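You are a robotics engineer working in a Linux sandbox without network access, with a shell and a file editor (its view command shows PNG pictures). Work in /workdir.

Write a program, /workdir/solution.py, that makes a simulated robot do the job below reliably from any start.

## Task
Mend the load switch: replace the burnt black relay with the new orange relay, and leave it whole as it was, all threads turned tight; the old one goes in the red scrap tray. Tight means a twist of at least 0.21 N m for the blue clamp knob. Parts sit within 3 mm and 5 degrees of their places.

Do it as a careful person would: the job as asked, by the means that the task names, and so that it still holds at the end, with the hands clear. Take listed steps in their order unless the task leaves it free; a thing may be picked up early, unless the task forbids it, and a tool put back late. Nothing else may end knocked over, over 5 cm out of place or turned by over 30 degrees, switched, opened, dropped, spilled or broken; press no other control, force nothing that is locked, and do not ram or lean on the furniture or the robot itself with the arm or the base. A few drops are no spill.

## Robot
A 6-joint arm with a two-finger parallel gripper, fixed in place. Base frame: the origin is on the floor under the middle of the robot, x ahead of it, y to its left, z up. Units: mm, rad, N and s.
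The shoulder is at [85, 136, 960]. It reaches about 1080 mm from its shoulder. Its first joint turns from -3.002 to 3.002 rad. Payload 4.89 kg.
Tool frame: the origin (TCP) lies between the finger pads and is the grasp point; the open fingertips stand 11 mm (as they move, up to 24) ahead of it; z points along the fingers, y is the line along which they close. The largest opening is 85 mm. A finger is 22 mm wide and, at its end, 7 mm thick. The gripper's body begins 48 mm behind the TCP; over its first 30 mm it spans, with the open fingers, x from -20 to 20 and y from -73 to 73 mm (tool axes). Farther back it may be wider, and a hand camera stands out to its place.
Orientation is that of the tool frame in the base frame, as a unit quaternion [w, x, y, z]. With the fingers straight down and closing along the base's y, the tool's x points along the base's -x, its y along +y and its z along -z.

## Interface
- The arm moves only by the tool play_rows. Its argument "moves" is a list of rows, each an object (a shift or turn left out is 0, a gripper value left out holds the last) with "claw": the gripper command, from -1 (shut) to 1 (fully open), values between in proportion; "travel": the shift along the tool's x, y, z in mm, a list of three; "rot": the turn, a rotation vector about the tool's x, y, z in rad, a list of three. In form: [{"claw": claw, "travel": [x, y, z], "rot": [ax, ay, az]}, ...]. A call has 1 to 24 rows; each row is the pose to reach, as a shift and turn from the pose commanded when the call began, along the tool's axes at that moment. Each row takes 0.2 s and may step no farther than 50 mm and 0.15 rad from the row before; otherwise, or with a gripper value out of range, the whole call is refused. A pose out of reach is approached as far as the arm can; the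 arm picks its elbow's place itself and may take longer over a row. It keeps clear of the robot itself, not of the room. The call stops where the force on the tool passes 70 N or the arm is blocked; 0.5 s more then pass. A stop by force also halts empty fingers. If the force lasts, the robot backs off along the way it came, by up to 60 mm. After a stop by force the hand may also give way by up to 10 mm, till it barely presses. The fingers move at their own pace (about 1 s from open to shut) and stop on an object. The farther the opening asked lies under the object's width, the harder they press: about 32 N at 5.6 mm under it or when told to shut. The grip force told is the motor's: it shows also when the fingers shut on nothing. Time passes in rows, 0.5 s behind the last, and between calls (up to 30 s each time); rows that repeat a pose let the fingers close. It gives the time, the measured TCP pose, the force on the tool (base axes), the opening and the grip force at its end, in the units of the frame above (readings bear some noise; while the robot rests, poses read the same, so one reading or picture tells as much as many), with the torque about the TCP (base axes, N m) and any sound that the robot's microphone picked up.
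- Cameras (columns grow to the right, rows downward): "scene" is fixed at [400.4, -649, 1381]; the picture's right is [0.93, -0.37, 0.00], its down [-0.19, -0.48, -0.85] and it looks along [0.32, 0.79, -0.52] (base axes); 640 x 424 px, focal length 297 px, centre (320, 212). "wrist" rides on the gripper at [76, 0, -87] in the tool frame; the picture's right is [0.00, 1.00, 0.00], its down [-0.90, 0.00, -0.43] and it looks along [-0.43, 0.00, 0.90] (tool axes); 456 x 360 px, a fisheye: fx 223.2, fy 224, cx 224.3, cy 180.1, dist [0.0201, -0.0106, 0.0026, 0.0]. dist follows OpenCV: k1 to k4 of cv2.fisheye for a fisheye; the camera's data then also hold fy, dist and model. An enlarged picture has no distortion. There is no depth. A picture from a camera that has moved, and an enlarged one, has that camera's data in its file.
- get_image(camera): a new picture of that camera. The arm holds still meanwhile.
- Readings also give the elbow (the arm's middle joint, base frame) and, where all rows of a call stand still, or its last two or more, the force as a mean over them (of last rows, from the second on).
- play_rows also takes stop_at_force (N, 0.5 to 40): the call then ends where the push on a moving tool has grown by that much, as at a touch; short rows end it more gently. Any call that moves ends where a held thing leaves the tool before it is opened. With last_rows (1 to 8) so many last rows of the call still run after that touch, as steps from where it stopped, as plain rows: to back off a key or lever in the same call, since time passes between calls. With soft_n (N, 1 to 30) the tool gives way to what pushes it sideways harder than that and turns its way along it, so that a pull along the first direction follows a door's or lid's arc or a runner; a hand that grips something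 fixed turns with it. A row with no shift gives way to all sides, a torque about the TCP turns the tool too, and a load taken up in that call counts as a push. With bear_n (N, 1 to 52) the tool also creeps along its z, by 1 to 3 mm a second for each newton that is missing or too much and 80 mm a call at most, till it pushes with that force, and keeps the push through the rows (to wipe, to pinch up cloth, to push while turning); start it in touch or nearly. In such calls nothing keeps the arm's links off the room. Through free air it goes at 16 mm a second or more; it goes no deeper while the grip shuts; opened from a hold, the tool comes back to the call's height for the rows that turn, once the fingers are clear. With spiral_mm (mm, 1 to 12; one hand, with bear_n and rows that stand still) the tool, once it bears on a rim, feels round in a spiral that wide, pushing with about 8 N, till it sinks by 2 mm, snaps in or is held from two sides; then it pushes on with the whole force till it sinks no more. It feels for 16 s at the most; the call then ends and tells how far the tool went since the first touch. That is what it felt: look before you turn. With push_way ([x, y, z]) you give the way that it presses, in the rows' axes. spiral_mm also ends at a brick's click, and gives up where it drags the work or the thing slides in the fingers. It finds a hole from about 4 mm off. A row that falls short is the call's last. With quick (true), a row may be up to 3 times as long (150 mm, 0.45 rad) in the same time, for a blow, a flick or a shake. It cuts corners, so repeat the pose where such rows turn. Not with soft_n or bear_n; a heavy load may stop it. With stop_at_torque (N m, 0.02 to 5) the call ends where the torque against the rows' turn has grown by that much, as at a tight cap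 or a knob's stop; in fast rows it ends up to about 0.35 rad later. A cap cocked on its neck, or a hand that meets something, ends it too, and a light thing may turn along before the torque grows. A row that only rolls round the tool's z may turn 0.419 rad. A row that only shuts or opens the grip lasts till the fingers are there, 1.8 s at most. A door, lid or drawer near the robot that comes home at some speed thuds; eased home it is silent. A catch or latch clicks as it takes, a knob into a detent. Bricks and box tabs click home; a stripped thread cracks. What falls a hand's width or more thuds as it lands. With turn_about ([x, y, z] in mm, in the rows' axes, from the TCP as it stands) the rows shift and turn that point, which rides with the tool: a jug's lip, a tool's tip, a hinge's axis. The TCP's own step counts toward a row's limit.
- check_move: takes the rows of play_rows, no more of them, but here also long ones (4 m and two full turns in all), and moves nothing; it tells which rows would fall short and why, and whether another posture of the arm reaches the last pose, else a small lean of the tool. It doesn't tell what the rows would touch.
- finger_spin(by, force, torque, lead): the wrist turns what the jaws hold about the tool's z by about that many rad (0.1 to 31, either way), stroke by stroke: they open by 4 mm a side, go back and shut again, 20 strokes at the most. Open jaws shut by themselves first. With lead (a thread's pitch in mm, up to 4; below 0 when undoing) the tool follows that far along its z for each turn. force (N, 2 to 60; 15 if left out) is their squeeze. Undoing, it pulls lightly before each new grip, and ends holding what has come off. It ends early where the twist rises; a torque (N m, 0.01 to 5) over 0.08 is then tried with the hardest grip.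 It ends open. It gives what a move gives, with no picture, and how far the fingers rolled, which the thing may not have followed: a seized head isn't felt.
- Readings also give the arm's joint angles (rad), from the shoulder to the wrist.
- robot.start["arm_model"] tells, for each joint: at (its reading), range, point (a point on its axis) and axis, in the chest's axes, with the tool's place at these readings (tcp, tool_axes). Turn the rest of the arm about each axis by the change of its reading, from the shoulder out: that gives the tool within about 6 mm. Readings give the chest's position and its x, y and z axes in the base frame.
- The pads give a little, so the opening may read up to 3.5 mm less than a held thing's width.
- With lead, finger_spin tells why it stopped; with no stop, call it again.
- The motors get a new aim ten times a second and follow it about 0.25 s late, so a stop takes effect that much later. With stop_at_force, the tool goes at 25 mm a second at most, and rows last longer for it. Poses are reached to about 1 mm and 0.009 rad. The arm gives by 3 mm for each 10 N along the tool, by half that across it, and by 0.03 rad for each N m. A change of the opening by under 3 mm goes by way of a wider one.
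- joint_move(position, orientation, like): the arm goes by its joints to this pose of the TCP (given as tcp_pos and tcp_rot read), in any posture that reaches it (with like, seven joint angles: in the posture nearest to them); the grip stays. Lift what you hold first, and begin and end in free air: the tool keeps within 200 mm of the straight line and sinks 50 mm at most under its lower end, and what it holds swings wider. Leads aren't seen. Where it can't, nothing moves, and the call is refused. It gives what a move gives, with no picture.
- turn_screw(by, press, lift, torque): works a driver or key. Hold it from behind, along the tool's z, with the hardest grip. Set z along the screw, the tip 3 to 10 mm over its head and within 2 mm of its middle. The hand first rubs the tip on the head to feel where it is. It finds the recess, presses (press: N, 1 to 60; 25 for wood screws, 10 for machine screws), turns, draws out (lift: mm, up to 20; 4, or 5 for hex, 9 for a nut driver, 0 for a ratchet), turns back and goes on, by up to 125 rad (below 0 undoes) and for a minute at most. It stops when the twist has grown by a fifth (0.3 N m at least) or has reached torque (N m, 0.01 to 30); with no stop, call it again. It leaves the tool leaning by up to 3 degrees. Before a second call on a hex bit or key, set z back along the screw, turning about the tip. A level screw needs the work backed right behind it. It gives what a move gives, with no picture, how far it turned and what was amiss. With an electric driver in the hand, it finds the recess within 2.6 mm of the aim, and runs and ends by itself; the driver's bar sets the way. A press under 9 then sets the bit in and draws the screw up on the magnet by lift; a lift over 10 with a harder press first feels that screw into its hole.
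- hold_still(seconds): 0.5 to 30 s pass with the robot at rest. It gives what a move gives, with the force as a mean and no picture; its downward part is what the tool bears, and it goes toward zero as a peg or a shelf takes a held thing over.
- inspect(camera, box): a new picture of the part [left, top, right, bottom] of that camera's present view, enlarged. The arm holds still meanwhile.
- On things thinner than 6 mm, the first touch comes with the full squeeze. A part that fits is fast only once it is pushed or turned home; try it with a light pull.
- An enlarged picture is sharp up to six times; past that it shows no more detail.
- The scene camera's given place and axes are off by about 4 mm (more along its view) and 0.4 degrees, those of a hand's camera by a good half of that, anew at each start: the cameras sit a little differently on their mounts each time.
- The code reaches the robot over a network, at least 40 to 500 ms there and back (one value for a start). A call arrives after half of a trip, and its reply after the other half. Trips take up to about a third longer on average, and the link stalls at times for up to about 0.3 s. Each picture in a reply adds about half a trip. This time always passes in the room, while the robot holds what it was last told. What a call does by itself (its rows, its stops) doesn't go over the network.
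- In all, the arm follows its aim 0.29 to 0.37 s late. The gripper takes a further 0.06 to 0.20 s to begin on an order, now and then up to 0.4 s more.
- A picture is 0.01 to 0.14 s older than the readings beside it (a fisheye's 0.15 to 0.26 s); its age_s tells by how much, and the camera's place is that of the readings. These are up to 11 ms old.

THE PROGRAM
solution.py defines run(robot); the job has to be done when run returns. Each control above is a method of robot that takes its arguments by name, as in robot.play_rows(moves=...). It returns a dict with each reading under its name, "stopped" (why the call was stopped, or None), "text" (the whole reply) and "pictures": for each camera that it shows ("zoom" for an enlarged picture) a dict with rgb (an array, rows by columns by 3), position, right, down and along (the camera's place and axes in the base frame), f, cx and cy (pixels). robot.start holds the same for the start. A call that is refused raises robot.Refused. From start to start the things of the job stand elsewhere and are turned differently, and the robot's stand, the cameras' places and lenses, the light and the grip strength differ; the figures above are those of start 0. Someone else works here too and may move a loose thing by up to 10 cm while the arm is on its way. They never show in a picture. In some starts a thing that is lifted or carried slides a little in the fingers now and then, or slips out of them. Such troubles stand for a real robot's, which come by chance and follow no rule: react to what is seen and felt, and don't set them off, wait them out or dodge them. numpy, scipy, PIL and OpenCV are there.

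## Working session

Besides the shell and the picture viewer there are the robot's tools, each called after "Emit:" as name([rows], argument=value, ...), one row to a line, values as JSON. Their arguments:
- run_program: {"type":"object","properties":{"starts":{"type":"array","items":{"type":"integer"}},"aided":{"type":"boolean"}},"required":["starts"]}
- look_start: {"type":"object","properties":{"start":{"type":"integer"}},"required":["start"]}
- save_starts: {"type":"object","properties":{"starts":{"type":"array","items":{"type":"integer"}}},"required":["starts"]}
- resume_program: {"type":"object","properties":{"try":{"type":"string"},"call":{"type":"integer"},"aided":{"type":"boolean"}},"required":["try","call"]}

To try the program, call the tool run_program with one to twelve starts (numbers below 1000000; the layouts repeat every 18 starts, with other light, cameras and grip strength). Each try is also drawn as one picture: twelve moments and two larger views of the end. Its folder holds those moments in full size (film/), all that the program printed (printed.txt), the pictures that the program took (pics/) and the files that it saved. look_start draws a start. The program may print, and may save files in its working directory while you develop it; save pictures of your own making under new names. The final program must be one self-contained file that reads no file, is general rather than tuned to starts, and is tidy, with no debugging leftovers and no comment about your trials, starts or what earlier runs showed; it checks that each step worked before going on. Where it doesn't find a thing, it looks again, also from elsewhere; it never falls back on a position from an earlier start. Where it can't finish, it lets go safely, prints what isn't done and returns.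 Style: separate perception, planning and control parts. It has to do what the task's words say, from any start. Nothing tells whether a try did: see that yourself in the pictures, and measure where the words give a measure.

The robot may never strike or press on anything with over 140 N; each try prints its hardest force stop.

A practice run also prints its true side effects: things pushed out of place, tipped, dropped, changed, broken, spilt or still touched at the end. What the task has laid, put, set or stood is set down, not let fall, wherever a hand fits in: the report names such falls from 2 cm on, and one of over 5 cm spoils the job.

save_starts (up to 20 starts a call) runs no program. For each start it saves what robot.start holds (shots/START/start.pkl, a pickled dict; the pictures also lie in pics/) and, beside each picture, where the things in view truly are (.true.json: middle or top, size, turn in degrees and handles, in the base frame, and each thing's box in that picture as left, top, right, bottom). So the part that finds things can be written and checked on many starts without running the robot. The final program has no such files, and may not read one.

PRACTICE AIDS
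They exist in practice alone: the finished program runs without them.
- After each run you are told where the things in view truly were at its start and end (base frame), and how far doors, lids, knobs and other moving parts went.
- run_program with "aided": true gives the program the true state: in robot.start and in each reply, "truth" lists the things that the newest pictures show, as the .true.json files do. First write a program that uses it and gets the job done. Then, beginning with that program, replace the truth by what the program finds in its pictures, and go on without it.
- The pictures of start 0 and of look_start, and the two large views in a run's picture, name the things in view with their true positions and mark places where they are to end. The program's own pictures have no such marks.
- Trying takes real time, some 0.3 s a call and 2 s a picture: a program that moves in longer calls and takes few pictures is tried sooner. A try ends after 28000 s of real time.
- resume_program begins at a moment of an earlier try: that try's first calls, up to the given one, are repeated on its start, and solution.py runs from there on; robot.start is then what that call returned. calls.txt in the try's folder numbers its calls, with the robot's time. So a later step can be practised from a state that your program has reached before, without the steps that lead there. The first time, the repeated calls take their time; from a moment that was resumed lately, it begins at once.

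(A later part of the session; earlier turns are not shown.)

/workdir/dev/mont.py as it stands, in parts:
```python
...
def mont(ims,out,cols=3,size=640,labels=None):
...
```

View /workdir/pics/m.png

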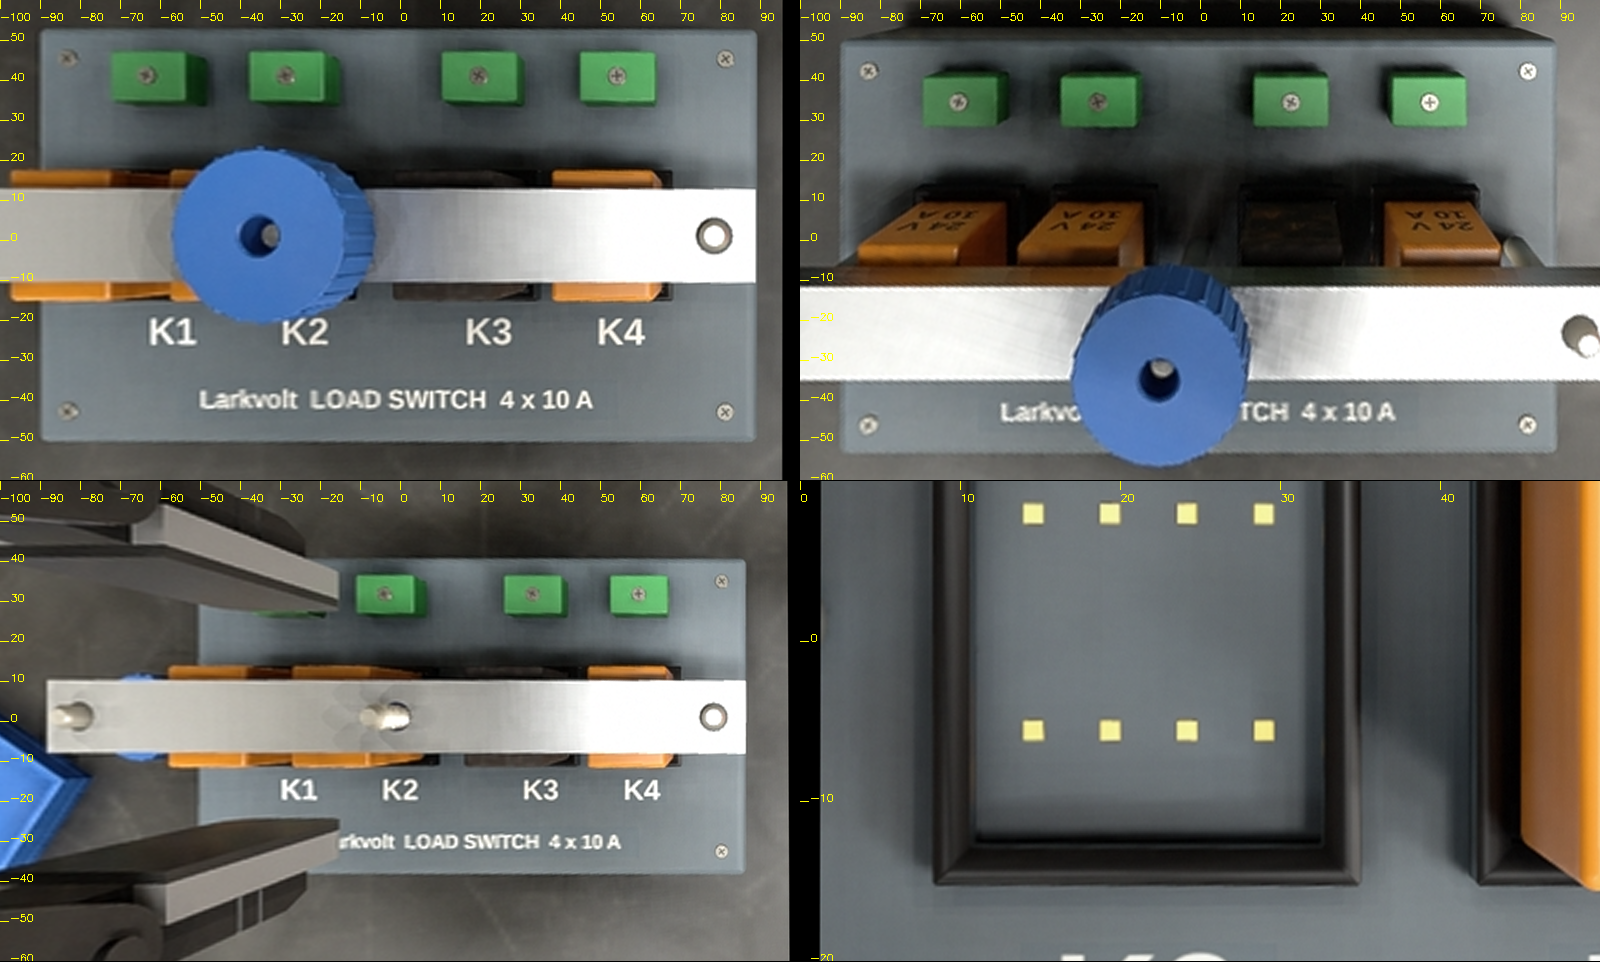

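```bash
cd /workdir && ls && cat dev/base.py && ls dev runs
```

```text
dev
pics
runs
shots
solution.py
start0
import numpy as np, cv2, pickle
from scipy.spatial.transform import Rotation as Rot
def quat2R(q): return Rot.from_quat([q[1],q[2],q[3],q[0]]).as_matrix()
def down(yaw, tilt=0.0):
    x=np.array([np.cos(yaw),np.sin(yaw),0]); z=np.array([0,0,-1.]); y=np.cross(z,x)
    return np.stack([x,y,z],1)@Rot.from_rotvec([0,tilt,0]).as_matrix()
class Arm:
    def __init__(s,robot):
        s.r=robot; s.take(robot.start); s.n=0; s.cp,s.cR=s.p,s.R
    def take(s,o):
        s.o=o; s.p=np.array(o['tcp_pos'],float); s.R=quat2R(o['tcp_rot']); return o
    def go(s,p,R=None,step=40,claw=None,rest=1,**kw):
        R=s.cR if R is None else R; p=np.asarray(p,float)
        t=s.cR.T@(p-s.cp); w=Rot.from_matrix(s.cR.T@R).as_rotvec()
        n=max(1,int(np.ceil(max(np.linalg.norm(t)/step,np.linalg.norm(w)/0.14))))
        if n+rest>24:
            s.go((p+s.cp)/2,s.cR@Rot.from_rotvec(w/2).as_matrix(),step,claw,0,**kw); return s.go(p,R,step,claw,rest,**kw)
        rows=[dict(travel=(t*k/n).tolist(),rot=(w*k/n).tolist()) for k in list(range(1,n+1))+[n]*rest]
        if claw is not None:
            for r in rows: r['claw']=claw
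        o=s.take(s.r.play_rows(moves=rows,**kw))
        s.cp,s.cR=(s.p,s.R) if o['stopped'] else (p,R)
        s.log('go',p)
        return o
    def log(s,tag,p=None):
        o=s.o
        print(tag,'t',o['clock'],'p',o['tcp_pos'],'e',None if p is None else np.round(s.p-p,1),'F',o['force'],'gap',o['finger_gap'],o['gripper_force'],o.get('heard') or '',(o['stopped'] or '')[:150])
    def grip(s,mm):
        o=s.take(s.r.play_rows(moves=[dict(claw=mm/42.5-1)])); s.log('grip %s'%mm); return o
    def pic(s,name,box=None,cam='wrist'):
        o=s.r.get_image(camera=cam) if box is None else s.r.inspect(camera=cam,box=box)
        p=list(o['pictures'].values())[0]
        pickle.dump(dict(pic=p,p=s.p,R=s.R,truth=o.get('truth'),o={k:v for k,v in o.items() if k not in('pictures','truth')}),open(name+'.pkl','wb'))
        return o
    def box(s,P,margin=10):
        c=s.R.T@(np.asarray(P,float)-s.p).T-np.array([[76,0,-87.]]).T
        x=c[1]; y=-.9027*c[0]-.4304*c[2]; z=-.4304*c[0]+.9027*c[2]
        r=np.hypot(x,y); th=np.arctan2(r,z); k=223.5*th*(1+.0201*th**2-.0106*th**4)/np.maximum(r,1e-9)
        X=224.3+k*x; Y=180.1+k*y
        return [int(max(0,X.min()-margin)),int(max(0,Y.min()-margin)),int(min(456,X.max()+margin)),int(min(360,Y.max()+margin))]
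def truth(o,name):
    return [t for t in o['truth'] if t['name']==name]
def brief(o): print([l for l in o['text'].split('\n') if not l.startswith(('chest','elbow','joint'))])
dev:
base.py
e1.py
e2.py
e3.py
e4.py
e5.py
e6.py
e7.py
e8.py
e9.py
mont.py
ortho.py

runs:
002_start1
003_start4
004_start4
005_start4
006_start4
007_start4
008_start4
009_start4
010_start4
011_start0
011_start1
011_start11
011_start12
011_start13
011_start15
011_start2
011_start3
011_start5
011_start6
011_start7
011_start9
012_start12
```

```bash
cd /workdir && cat dev/mont.py dev/ortho.py; cat dev/e9.py; cat shots/0/*.true.json | head -150; ls shots/0 shots/0/pics
```

```text
import sys,pickle,cv2,numpy as np
def mont(ims,out,cols=3,size=640,labels=None):
    rows=(len(ims)+cols-1)//cols
    sc=[size/im.shape[1] for im in ims]
    H=max(int(im.shape[0]*s) for im,s in zip(ims,sc))+1
    M=np.zeros((rows*H,cols*size,3),np.uint8)
    for i,(im,s) in enumerate(zip(ims,sc)):
        im=cv2.resize(im,(size,int(im.shape[0]*s)),interpolation=cv2.INTER_CUBIC if s>1 else cv2.INTER_AREA)
        if labels: cv2.putText(im,labels[i],(4,16),0,0.5,(255,255,0),1)
        M[(i//cols)*H:(i//cols)*H+im.shape[0],(i%cols)*size:(i%cols+1)*size]=im
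    cv2.imwrite(out,M[...,::-1])
if __name__=='__main__':
    cols,size=int(sys.argv[1]),int(sys.argv[2])
    fs=sys.argv[3:]
    ims=[pickle.load(open(f,'rb'))['pic']['rgb'] if f.endswith('pkl') else cv2.imread(f)[...,::-1] for f in fs]
    mont(ims,'/workdir/pics/m.png',cols,size,['/'.join(f.split('/')[-3:]).replace('pics/','').replace('runs/','') for f in fs])
import pickle,numpy as np,cv2,sys
sys.path.insert(0,'dev')
from mont import mont
def proj(p,X):
    c=(X-p['position'])@np.stack([p['right'],p['down'],p['along']],1)
    return np.stack([p['cx']+p['f']*c[...,0]/c[...,2],p['cy']+p['f']*c[...,1]/c[...,2]],-1)
k=np.array([597.7,484.3,0]);u=np.array([1,-1,0])/2**.5; v=np.array([1,1,0])/2**.5
def ortho(f,z,ur,vr,s=6):
    p=pickle.load(open(f,'rb'))['pic']
    U,V=np.meshgrid(np.arange(ur[0],ur[1],1/s),np.arange(vr[1],vr[0],-1/s))
    m=proj(p,k+U[...,None]*u+V[...,None]*v+[0,0,z]).astype(np.float32)
    im=cv2.remap(p['rgb'],m[...,0],m[...,1],cv2.INTER_CUBIC)
    for a in range(ur[0],ur[1],10):
        x=int((a-ur[0])*s); cv2.line(im,(x,0),(x,8),(255,255,0)); cv2.putText(im,str(a),(x,20),0,.35,(255,255,0))
    for b in range(vr[0],vr[1],10):
        y=int((vr[1]-b)*s); cv2.line(im,(0,y),(8,y),(255,255,0)); cv2.putText(im,str(b),(10,y),0,.35,(255,255,0))
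    return im
mont([ortho('runs/003_start4/h.pkl',834,(-100,100),(-60,60),4),ortho('runs/003_start4/j.pkl',834,(-100,100),(-60,60),4),ortho('runs/006_start4/b.pkl',879,(-100,100),(-60,60),4),ortho('runs/006_start4/i.pkl',834,(0,50),(-20,20)[:1]+(10,),16)],'pics/m.png',2,800)
def run(robot):
    a=Arm(robot)
    k=np.array(truth(robot.start,'clamp bar')[0]['centre']); k[2]=0
    u=np.array([1,-1,0])/2**.5; v=np.array([1,1,0])/2**.5; z=np.array([0,0,1.])
    P=lambda a,b,c:k+a*u+b*v+c*z
    D=lambda y,t=0:down(np.radians(y),t)
    def chk(p,R):
        t=a.cR.T@(p-a.cp); w=Rot.from_matrix(a.cR.T@R).as_rotvec()
        o=robot.check_move(moves=[dict(travel=t.tolist(),rot=w.tolist())]); print('CHK',o['text'][:330],[x for x in o if x not in('text',)])
    chk(P(0,0,1060),D(-135,0.25)); chk(P(0,0,1060),D(-135,0.));chk(P(0,60,970),D(-135,0.55)); chk(P(0,0,970),D(-135,-0.5))
    o=a.go(P(0,0,1060),D(-135,0.25)); print(o['text'][-420:])
shots/0:
pics
start.pkl

shots/0/pics:
000_scene.json
000_scene.png
000_scene.true.json
000_wrist.json
000_wrist.png
000_wrist.true.jsoncat: 'shots/0/*.true.json': No such file or directory
```

```bash
cd /workdir && cat shots/0/pics/000_scene.true.json | python3 -c "
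import json,sys
d=json.load(sys.stdin)
for t in (d if isinstance(d,list) else d.get('things',d)): print(t)
"; cat shots/0/pics/000_wrist.json; python3 - <<'E'
import pickle
s=pickle.load(open('shots/0/start.pkl','rb'))
print({k:v for k,v in s.items() if k not in('pictures','text')})
print({k:{a:b for a,b in v.items() if a!='rgb'} for k,v in s['pictures'].items()})
E
python3 dev/mont.py 3 640 shots/{0,3,5,8,10,12,13,15,16}/pics/000_scene.png
```

```text
{'name': 'clamp bar', 'centre': [527.0, 555.0, 874.0], 'size': [174.0, 18.0, 10.0], 'yaw': -45.0, 'tilt': 0, 'foot_top_z': [869.0, 879.0], 'box': [224, 165, 261, 175]}
{'name': 'orange relay', 'centre': [487.0, 595.0, 852.0], 'size': [21.0, 27.0, 35.0], 'yaw': -45.0, 'tilt': 0, 'foot_top_z': [834.0, 869.0], 'box': [227, 170, 234, 177]}
{'name': 'orange relay', 'centre': [511.0, 571.0, 852.0], 'size': [21.0, 27.0, 35.0], 'yaw': -45.0, 'tilt': 0, 'foot_top_z': [834.0, 869.0], 'box': [234, 171, 242, 178]}
{'name': 'orange relay', 'centre': [267.0, 650.0, 817.0], 'size': [21.0, 27.0, 35.0], 'yaw': 178.0, 'tilt': 0, 'foot_top_z': [800.0, 835.0], 'box': [175, 178, 183, 189]}
{'name': 'orange relay', 'centre': [566.0, 515.0, 852.0], 'size': [21.0, 27.0, 35.0], 'yaw': -45.0, 'tilt': 0, 'foot_top_z': [834.0, 869.0], 'box': [249, 174, 258, 181]}
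{'name': 'blue clamp knob', 'centre': [527.0, 555.0, 887.0], 'size': [30.0, 30.0, 17.0], 'yaw': -45.0, 'tilt': 0, 'foot_top_z': [879.0, 896.0], 'box': [237, 164, 245, 170]}
{'name': 'burnt black relay', 'centre': [543.0, 539.0, 852.0], 'size': [21.0, 27.0, 35.0], 'yaw': -45.0, 'tilt': 0, 'foot_top_z': [834.0, 869.0], 'box': [243, 172, 250, 180]}
{'name': 'red scrap tray', 'top': [689.0, 392.0, 804.0], 'size': [120.0, 110.0], 'yaw': -45.0}
{"position": [548.6, 31.8, 1190.0], "right": [0.0011, 1.0, -0.0009], "down": [0.9027, -0.0006, 0.4304], "along": [0.4304, -0.0013, -0.9027], "f": 223.2, "cx": 224.3, "cy": 180.1, "fy": 224.0, "dist": [0.0201, -0.0106, 0.0026, 0.0], "model": "fisheye", "age_s": 0.217}{'stopped': None, 'clock': 0.0, 'tcp_pos': [623.7, 32.7, 1103.1], 'tcp_rot': [0.0, 0.0, 1.0, 0.0], 'force': [-0.2, 0.1, 0.3], 'moment': [-0.06, 0.0, 0.0], 'finger_gap': 85.2, 'gripper_force': 0.1, 'joint angles': [-0.182, 0.138, 0.0, 1.525, 1.662, 1.571, -0.182], 'elbow': [119.2, -6.2, 1381.9], 'chest position': [0.1, -0.1, 959.9], 'chest axes': [[1.0, 0.0, 0.0], [0.0, 1.0, 0.0], [0.0, 0.0, 1.0]], 'arm_model': {'at': [-0.18151, 0.13736, 0.0, 1.52472, 1.66208, 1.5708, -0.18134], 'range': [[-2.96706, 2.96706], [-1.65806, 1.95477], [0.0, 0.0], [0.03491, 2.86234], [-1.15192, 4.76475], [-2.96706, 2.96706], [-3.05433, 3.05433]], 'point': [[60.0, 0.0, 0.0], [84.9, 135.7, 0.0], [84.9, 135.7, 0.0], [118.5, -3.6, 421.0], [502.5, -74.0, 385.3], [525.4, 50.9, 385.3], [623.7, 32.8, 285.3]], 'axis': [[0.0, 0.0, 1.0], [0.1804, 0.9836, 0.0], [0.0, 0.0, 0.0], [0.1804, 0.9836, 0.0], [-0.1804, -0.9836, 0.0], [-0.9836, 0.1804, 0.0], [0.0, 0.0, -1.0]], 'slides': [False, False, False, False, False, False, False], 'tcp': [623.7, 32.8, 143.2], 'tool_axes': [[-1.0, 0.0, 0.0], [0.0, 1.0, 0.0], [0.0,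 0.0, -1.0]]}}
{'scene': {'position': array([ 400.4, -649. , 1381. ]), 'right': array([ 0.9285, -0.3713,  0.    ]), 'down': array([-0.1931, -0.4829, -0.8541]), 'along': array([ 0.3171,  0.7931, -0.5201]), 'f': 296.8, 'cx': 320.0, 'cy': 212.0, 'age_s': 0.042}, 'wrist': {'position': array([ 548.6,   31.8, 1190. ]), 'right': array([ 1.1e-03,  1.0e+00, -9.0e-04]), 'down': array([ 9.027e-01, -6.000e-04,  4.304e-01]), 'along': array([ 0.4304, -0.0013, -0.9027]), 'f': 223.2, 'cx': 224.3, 'cy': 180.1, 'fy': 224.0, 'dist': array([ 0.0201, -0.0106,  0.0026,  0.    ]), 'model': 'fisheye', 'age_s': 0.217}}
```

View /workdir/pics/m.png

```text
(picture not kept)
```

```bash
cd /workdir && ls runs/011_start0 runs/011_start12 && python3 dev/mont.py 4 456 runs/011_start{0,3,7}/{s0,c0,c1,c2}.pkl
```

```text
runs/011_start0:
c0.pkl
c1.pkl
c2.pkl
c3.pkl
calls.txt
film
film.png
h0.pkl
h1.pkl
h2.pkl
pics
printed.txt
r0.pkl
r1.pkl
s0.pkl
s1.pkl
s2.pkl
solution.py

runs/011_start12:
c0.pkl
c1.pkl
c2.pkl
c3.pkl
calls.txt
film
film.png
h0.pkl
h1.pkl
pics
printed.txt
r0.pkl
r1.pkl
s0.pkl
s1.pkl
s2.pkl
solution.py
```

View /workdir/pics/m.png

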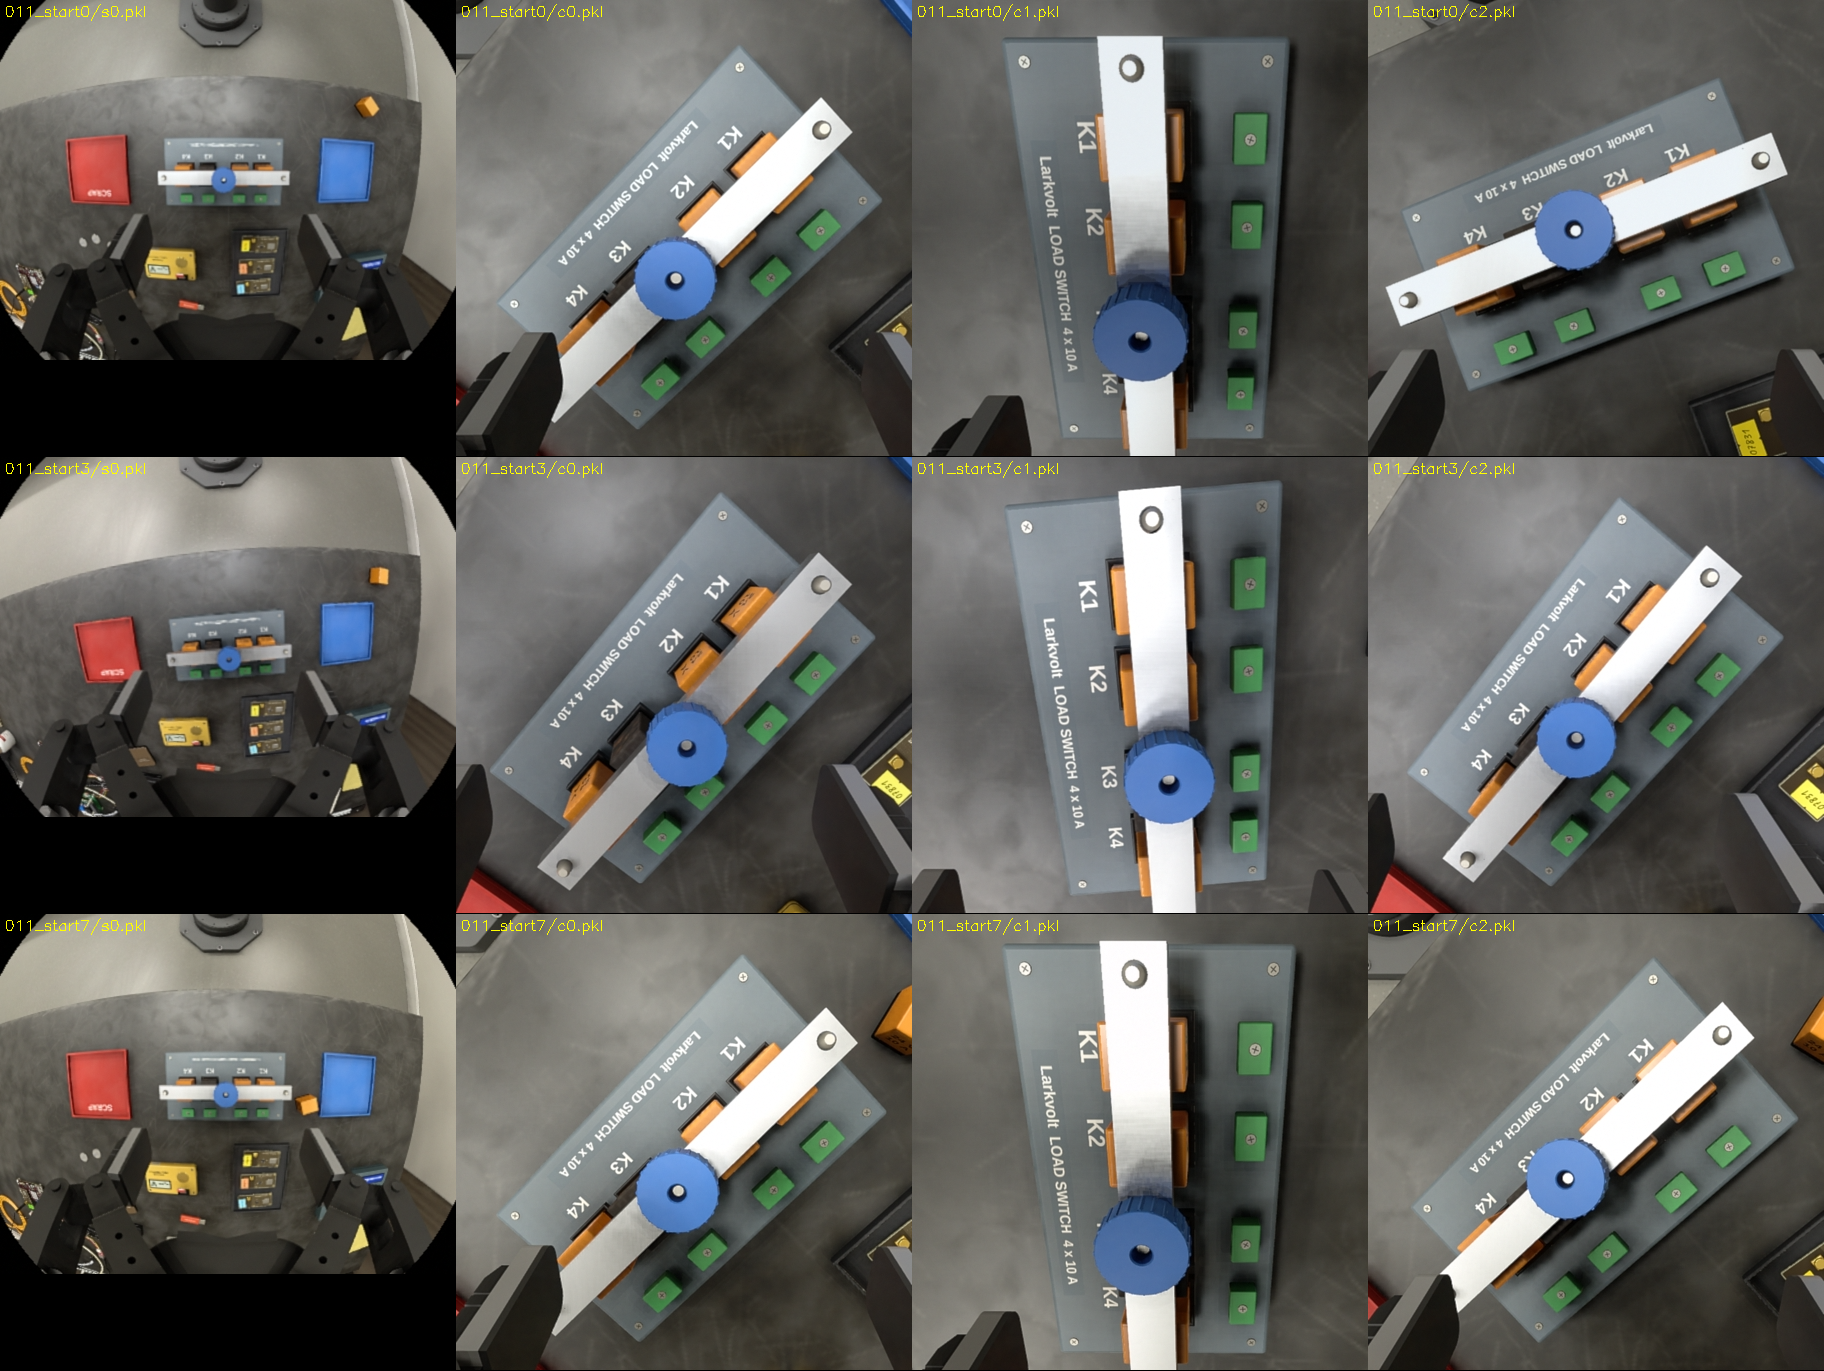

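```bash
cd /workdir && python3 dev/mont.py 5 380 runs/006_start4/[a-i].pkl runs/007_start4/[a-i].pkl runs/011_start0/r1.pkl runs/011_start0/h0.pkl
```

```text
(no output)
```

View /workdir/pics/m.png

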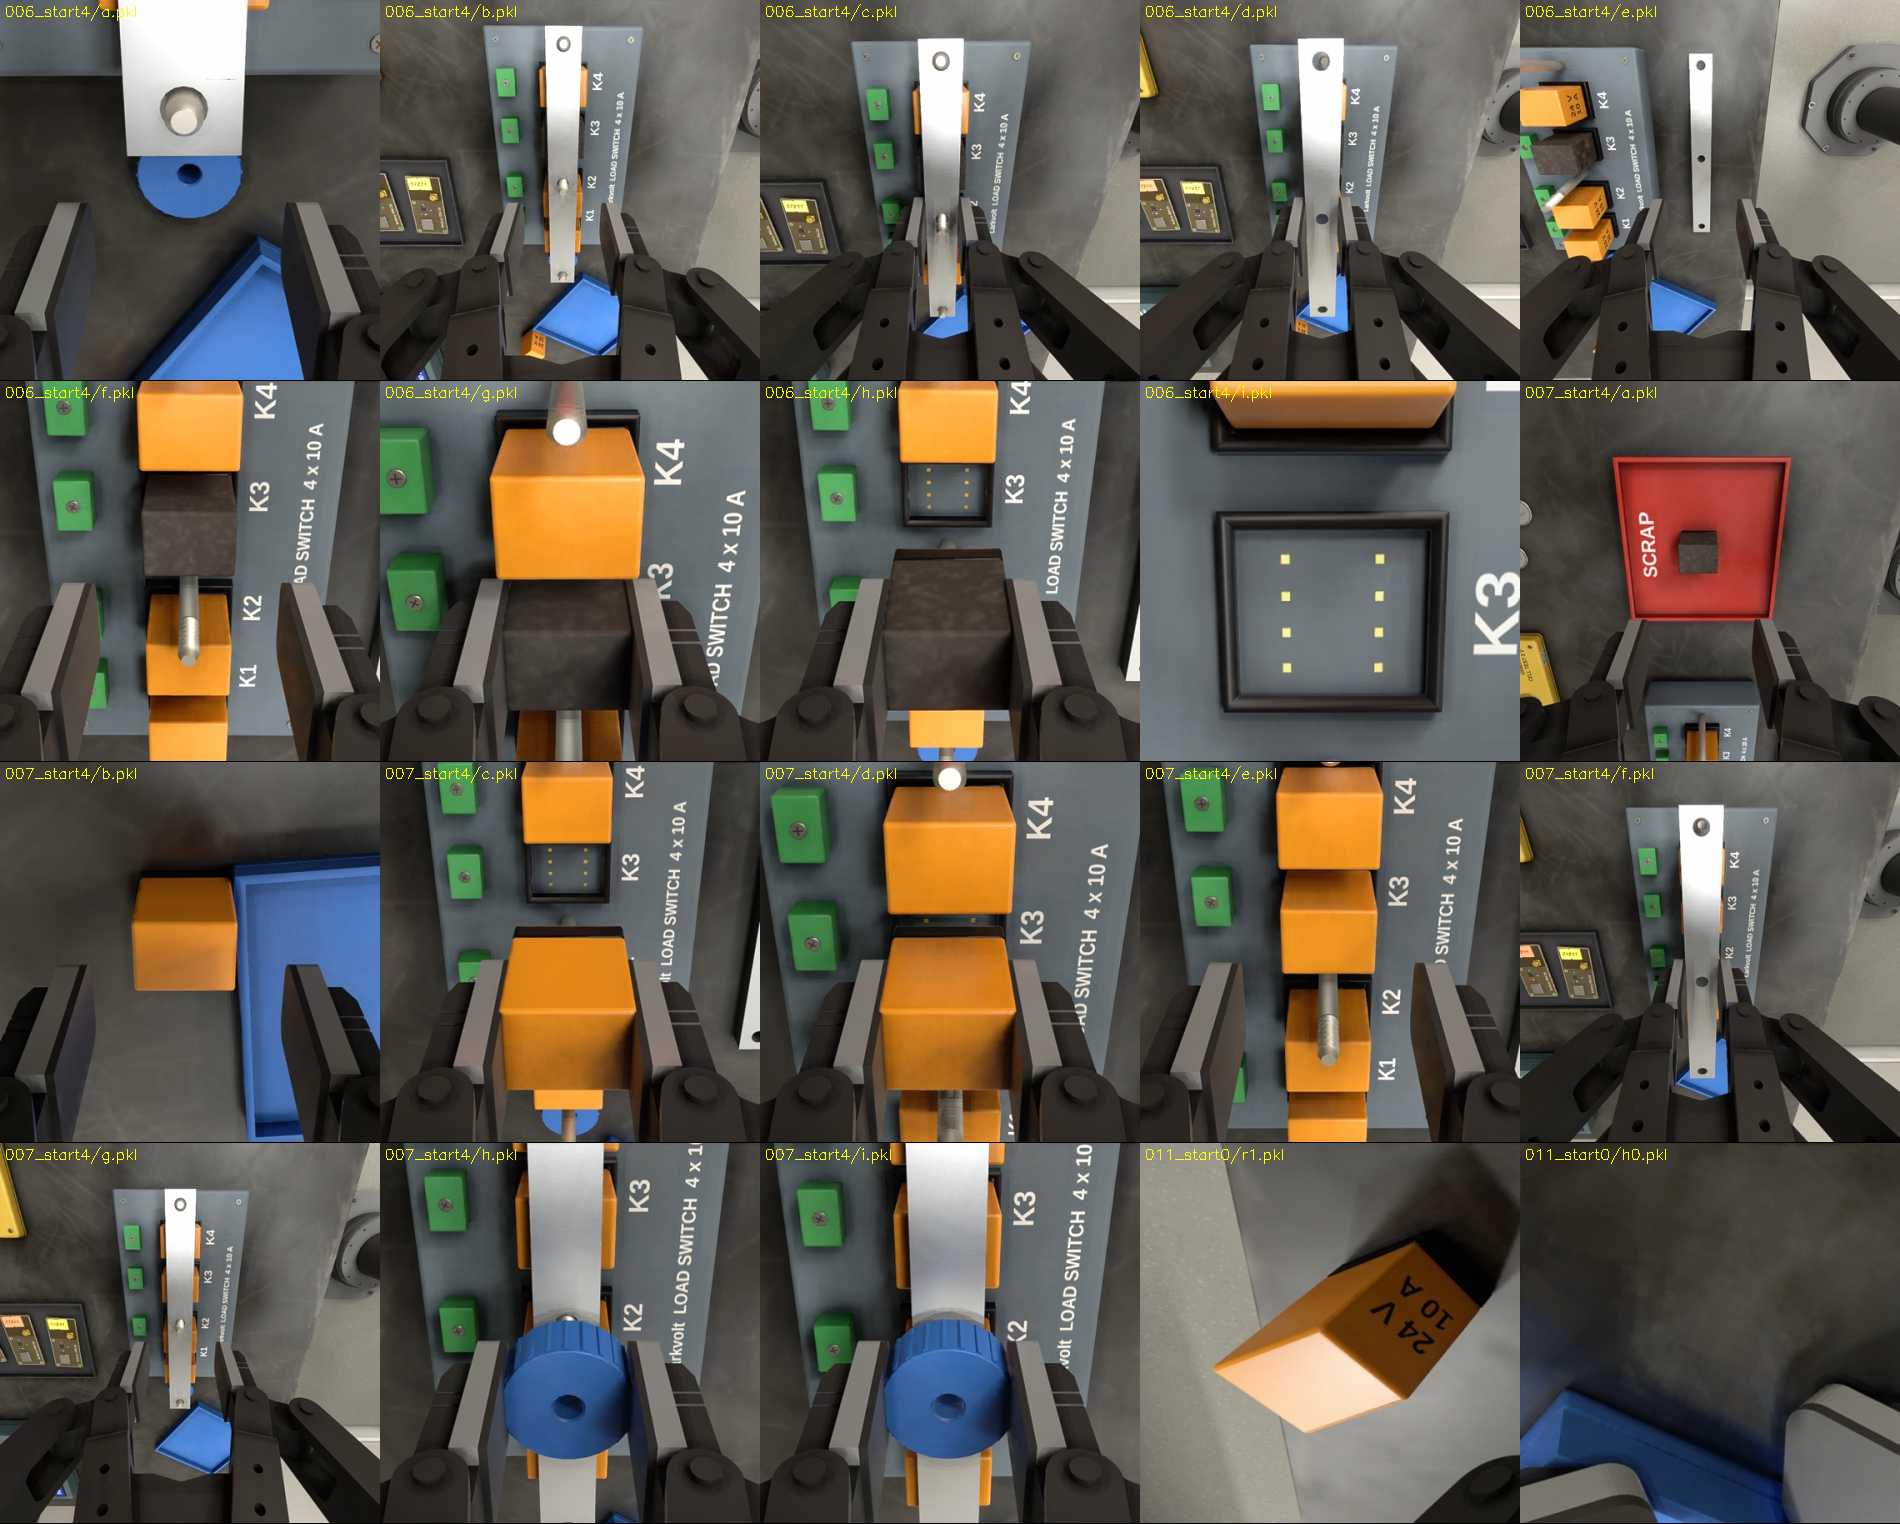

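```bash
mkdir -p /workdir/src && cd /workdir && cat > dev/ba.py <<'E'
import pickle,numpy as np,cv2,sys,glob
sys.path.insert(0,'dev')
from mont import mont
from scipy.spatial.transform import Rotation as Rot
from scipy.optimize import least_squares
def proj(d,X,m=np.zeros(6)):
    p=d['pic']; R=d['R']
    A=R@Rot.from_rotvec(m[3:]).as_matrix()@R.T@np.stack([p['right'],p['down'],p['along']],1)
    c=(X-p['position']-R@m[:3])@A
    return np.stack([p['cx']+p['f']*c[...,0]/c[...,2],p['cy']+p['f']*c[...,1]/c[...,2]],-1)
u=np.array([1,-1,0])/2**.5; v=np.array([1,1,0])/2**.5; z=np.array([0,0,1.])
L=np.array([[a*82.5,b*44.3,34.5] for a in(-1,1) for b in(-1,1)]+[[a,38,43] for a in(-56.5,-23,23,56.5)])
def field(im):
    g=cv2.GaussianBlur(np.sqrt(im.astype(np.float32)+4),(0,0),1.2)
    gx=cv2.Sobel(g,-1,1,0)/8; gy=cv2.Sobel(g,-1,0,1)/8
    w=((gx+1j*gy)**2).sum(-1)
    return w/(np.abs(w)+0.02)
def ring(d,X,r,m,s=8,h=8):
    a=np.arange(-h*s,h*s+1)/s
    U,V=np.meshgrid(a,a)
    px=proj(d,X+U[...,None]*u+V[...,None]*v,m).astype(np.float32)
    c=px[h*s,h*s]
    if not(8<c[0]<448 and 8<c[1]<448): return None
    im=cv2.remap(d['pic']['rgb'],px[...,0],px[...,1],cv2.INTER_CUBIC,borderMode=cv2.BORDER_REPLICATE)
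    w=field(im)
    k=int((r+1)*s); b=np.arange(-k,k+1)/s; Z=b[None]+1j*b[:,None]
    t=np.exp(-(abs(Z)-r)**2/(2*.22**2)); t/=t.sum(); t=t*np.exp(2j*np.angle(Z))
    S=cv2.matchTemplate(np.dstack([w.real,w.imag]).astype(np.float32),np.dstack([t.real,t.imag]).astype(np.float32),cv2.TM_CCORR)
    j,i=np.unravel_index(S.argmax(),S.shape)
    if min(i,j)==0 or max(i,j)==len(S)-1: return None
    di=.5*(S[j,i-1]-S[j,i+1])/(S[j,i-1]-2*S[j,i]+S[j,i+1]); dj=.5*(S[j-1,i]-S[j+1,i])/(S[j-1,i]-2*S[j,i]+S[j+1,i])
    Y=X+((i+di+k)/s-h)*u+((j+dj+k)/s-h)*v
    im=im.copy(); cv2.circle(im,(int((i+di+k)*16),int((j+dj+k)*16)),int(r*s*16),(255,0,0),1,cv2.LINE_AA,4)
    return S[j,i],proj(d,Y,m),im
if __name__=='__main__':
    obs=[];ims=[];lab=[];K={}
    for st in (0,1,2,3,5,6,7,9,11,12,13,15):
        import json
        T=json.load(open(f'shots/{st}/pics/000_scene.true.json'))
        T=T if isinstance(T,list) else T['things']
        k=np.array([t for t in T if t['name']=='clamp bar'][0]['centre']); k[2]=800; K[st]=k
        for c in range(4):
            d=pickle.load(open(f'runs/011_start{st}/c{c}.pkl','rb'))
            for i,l in enumerate(L):
                o=ring(d,k+l[0]*u+l[1]*v+l[2]*z,2.2,np.zeros(6))
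                if o:
                    if st in(0,3,7,12): ims.append(o[2]); lab.append('%.2f'%o[0])
                    if o[0]>.45: obs.append((st,d,i,o[1]))
    mont(ims,'pics/m.png',15,120,lab)
    sts=list(K)
    def res(x):
        Lx=x[:24].reshape(8,3); r=[]
        for st,d,i,q in obs:
            y=x[24+10*sts.index(st):][:10]
            X=K[st]+[y[0],y[1],y[2]]+Rot.from_rotvec([0,0,y[3]-np.pi/4]).apply(Lx[i])
            r+=list((proj(d,X,y[4:])-q)/.3)
        for n in range(len(sts)):
            y=x[24+10*n:][:10]; r+=list(y/[.3,.3,.1,.002,3,3,3,.006,.006,.006])
        return np.array(r)
    x0=np.r_[L.ravel(),np.zeros(10*len(sts))]
    s=least_squares(res,x0,loss='soft_l1',x_scale=np.r_[np.ones(24),np.tile([1,1,1,.005,1,1,1,.005,.005,.005],len(sts))],max_nfev=25)
    np.set_printoptions(precision=2,suppress=True,linewidth=150)
    print(s.x[:24].reshape(8,3)); print(s.x[24:].reshape(-1,10)*[1,1,1,57,1,1,1,57,57,57])
    r=s.fun[:2*len(obs)]*.3; print(len(obs),np.percentile(abs(r),[50,90,99,100]))
E
time python3 dev/ba.py
```

```text
[[-81.15 -43.61  35.41]
 [-81.32  43.75  35.04]
 [ 81.26 -43.28  35.97]
 [ 81.38  43.84  35.76]
 [-55.51  37.82  44.14]
 [-22.63  37.87  43.99]
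 [ 23.01  37.89  44.32]
 [ 55.72  37.88  44.42]]
[[ 0.29 -1.29 -0.08  0.03 -0.47 -0.79  0.33  0.    0.22 -0.21]
 [ 0.48 -1.05  0.02 -0.05 -1.48  1.03 -0.91 -0.33  0.14 -0.19]
 [ 0.31  0.49  0.04  0.04  0.31  3.72 -2.04 -0.09  0.11 -0.12]
 [ 0.1  -0.82 -0.03  0.01  0.68  0.04 -0.38  0.15  0.02 -0.12]
 [-1.59  0.3   0.07 -0.1  -1.41 -1.11  3.99  0.1  -0.08  0.03]
 [-0.97  1.17 -0.09  0.23 -1.46 -0.13  2.06 -0.17  0.14 -0.37]
 [ 1.31 -0.42 -0.02  0.01 -1.56 -2.31  2.44 -0.13  0.01 -0.4 ]
 [ 0.72  0.63  0.02  0.01 -1.85 -1.91 -0.97 -0.15  0.01 -0.27]
 [-1.89 -0.28  0.12 -0.   -1.11 -1.29 -0.42 -0.26 -0.01  0.05]
 [ 0.37  0.34  0.02  0.05 -0.9   0.25  2.53  0.03  0.23 -0.01]
 [-1.68 -0.65 -0.   -0.04 -0.84  0.1  -1.09 -0.01  0.25  0.06]
 [-2.86  1.07  0.01 -0.11 -2.28  1.24 -0.84  0.17 -0.15 -0.15]]
299 [0.17 0.55 1.23 9.47]
real	0m27.440s
user	0m28.715s
sys	0m0.391s
```

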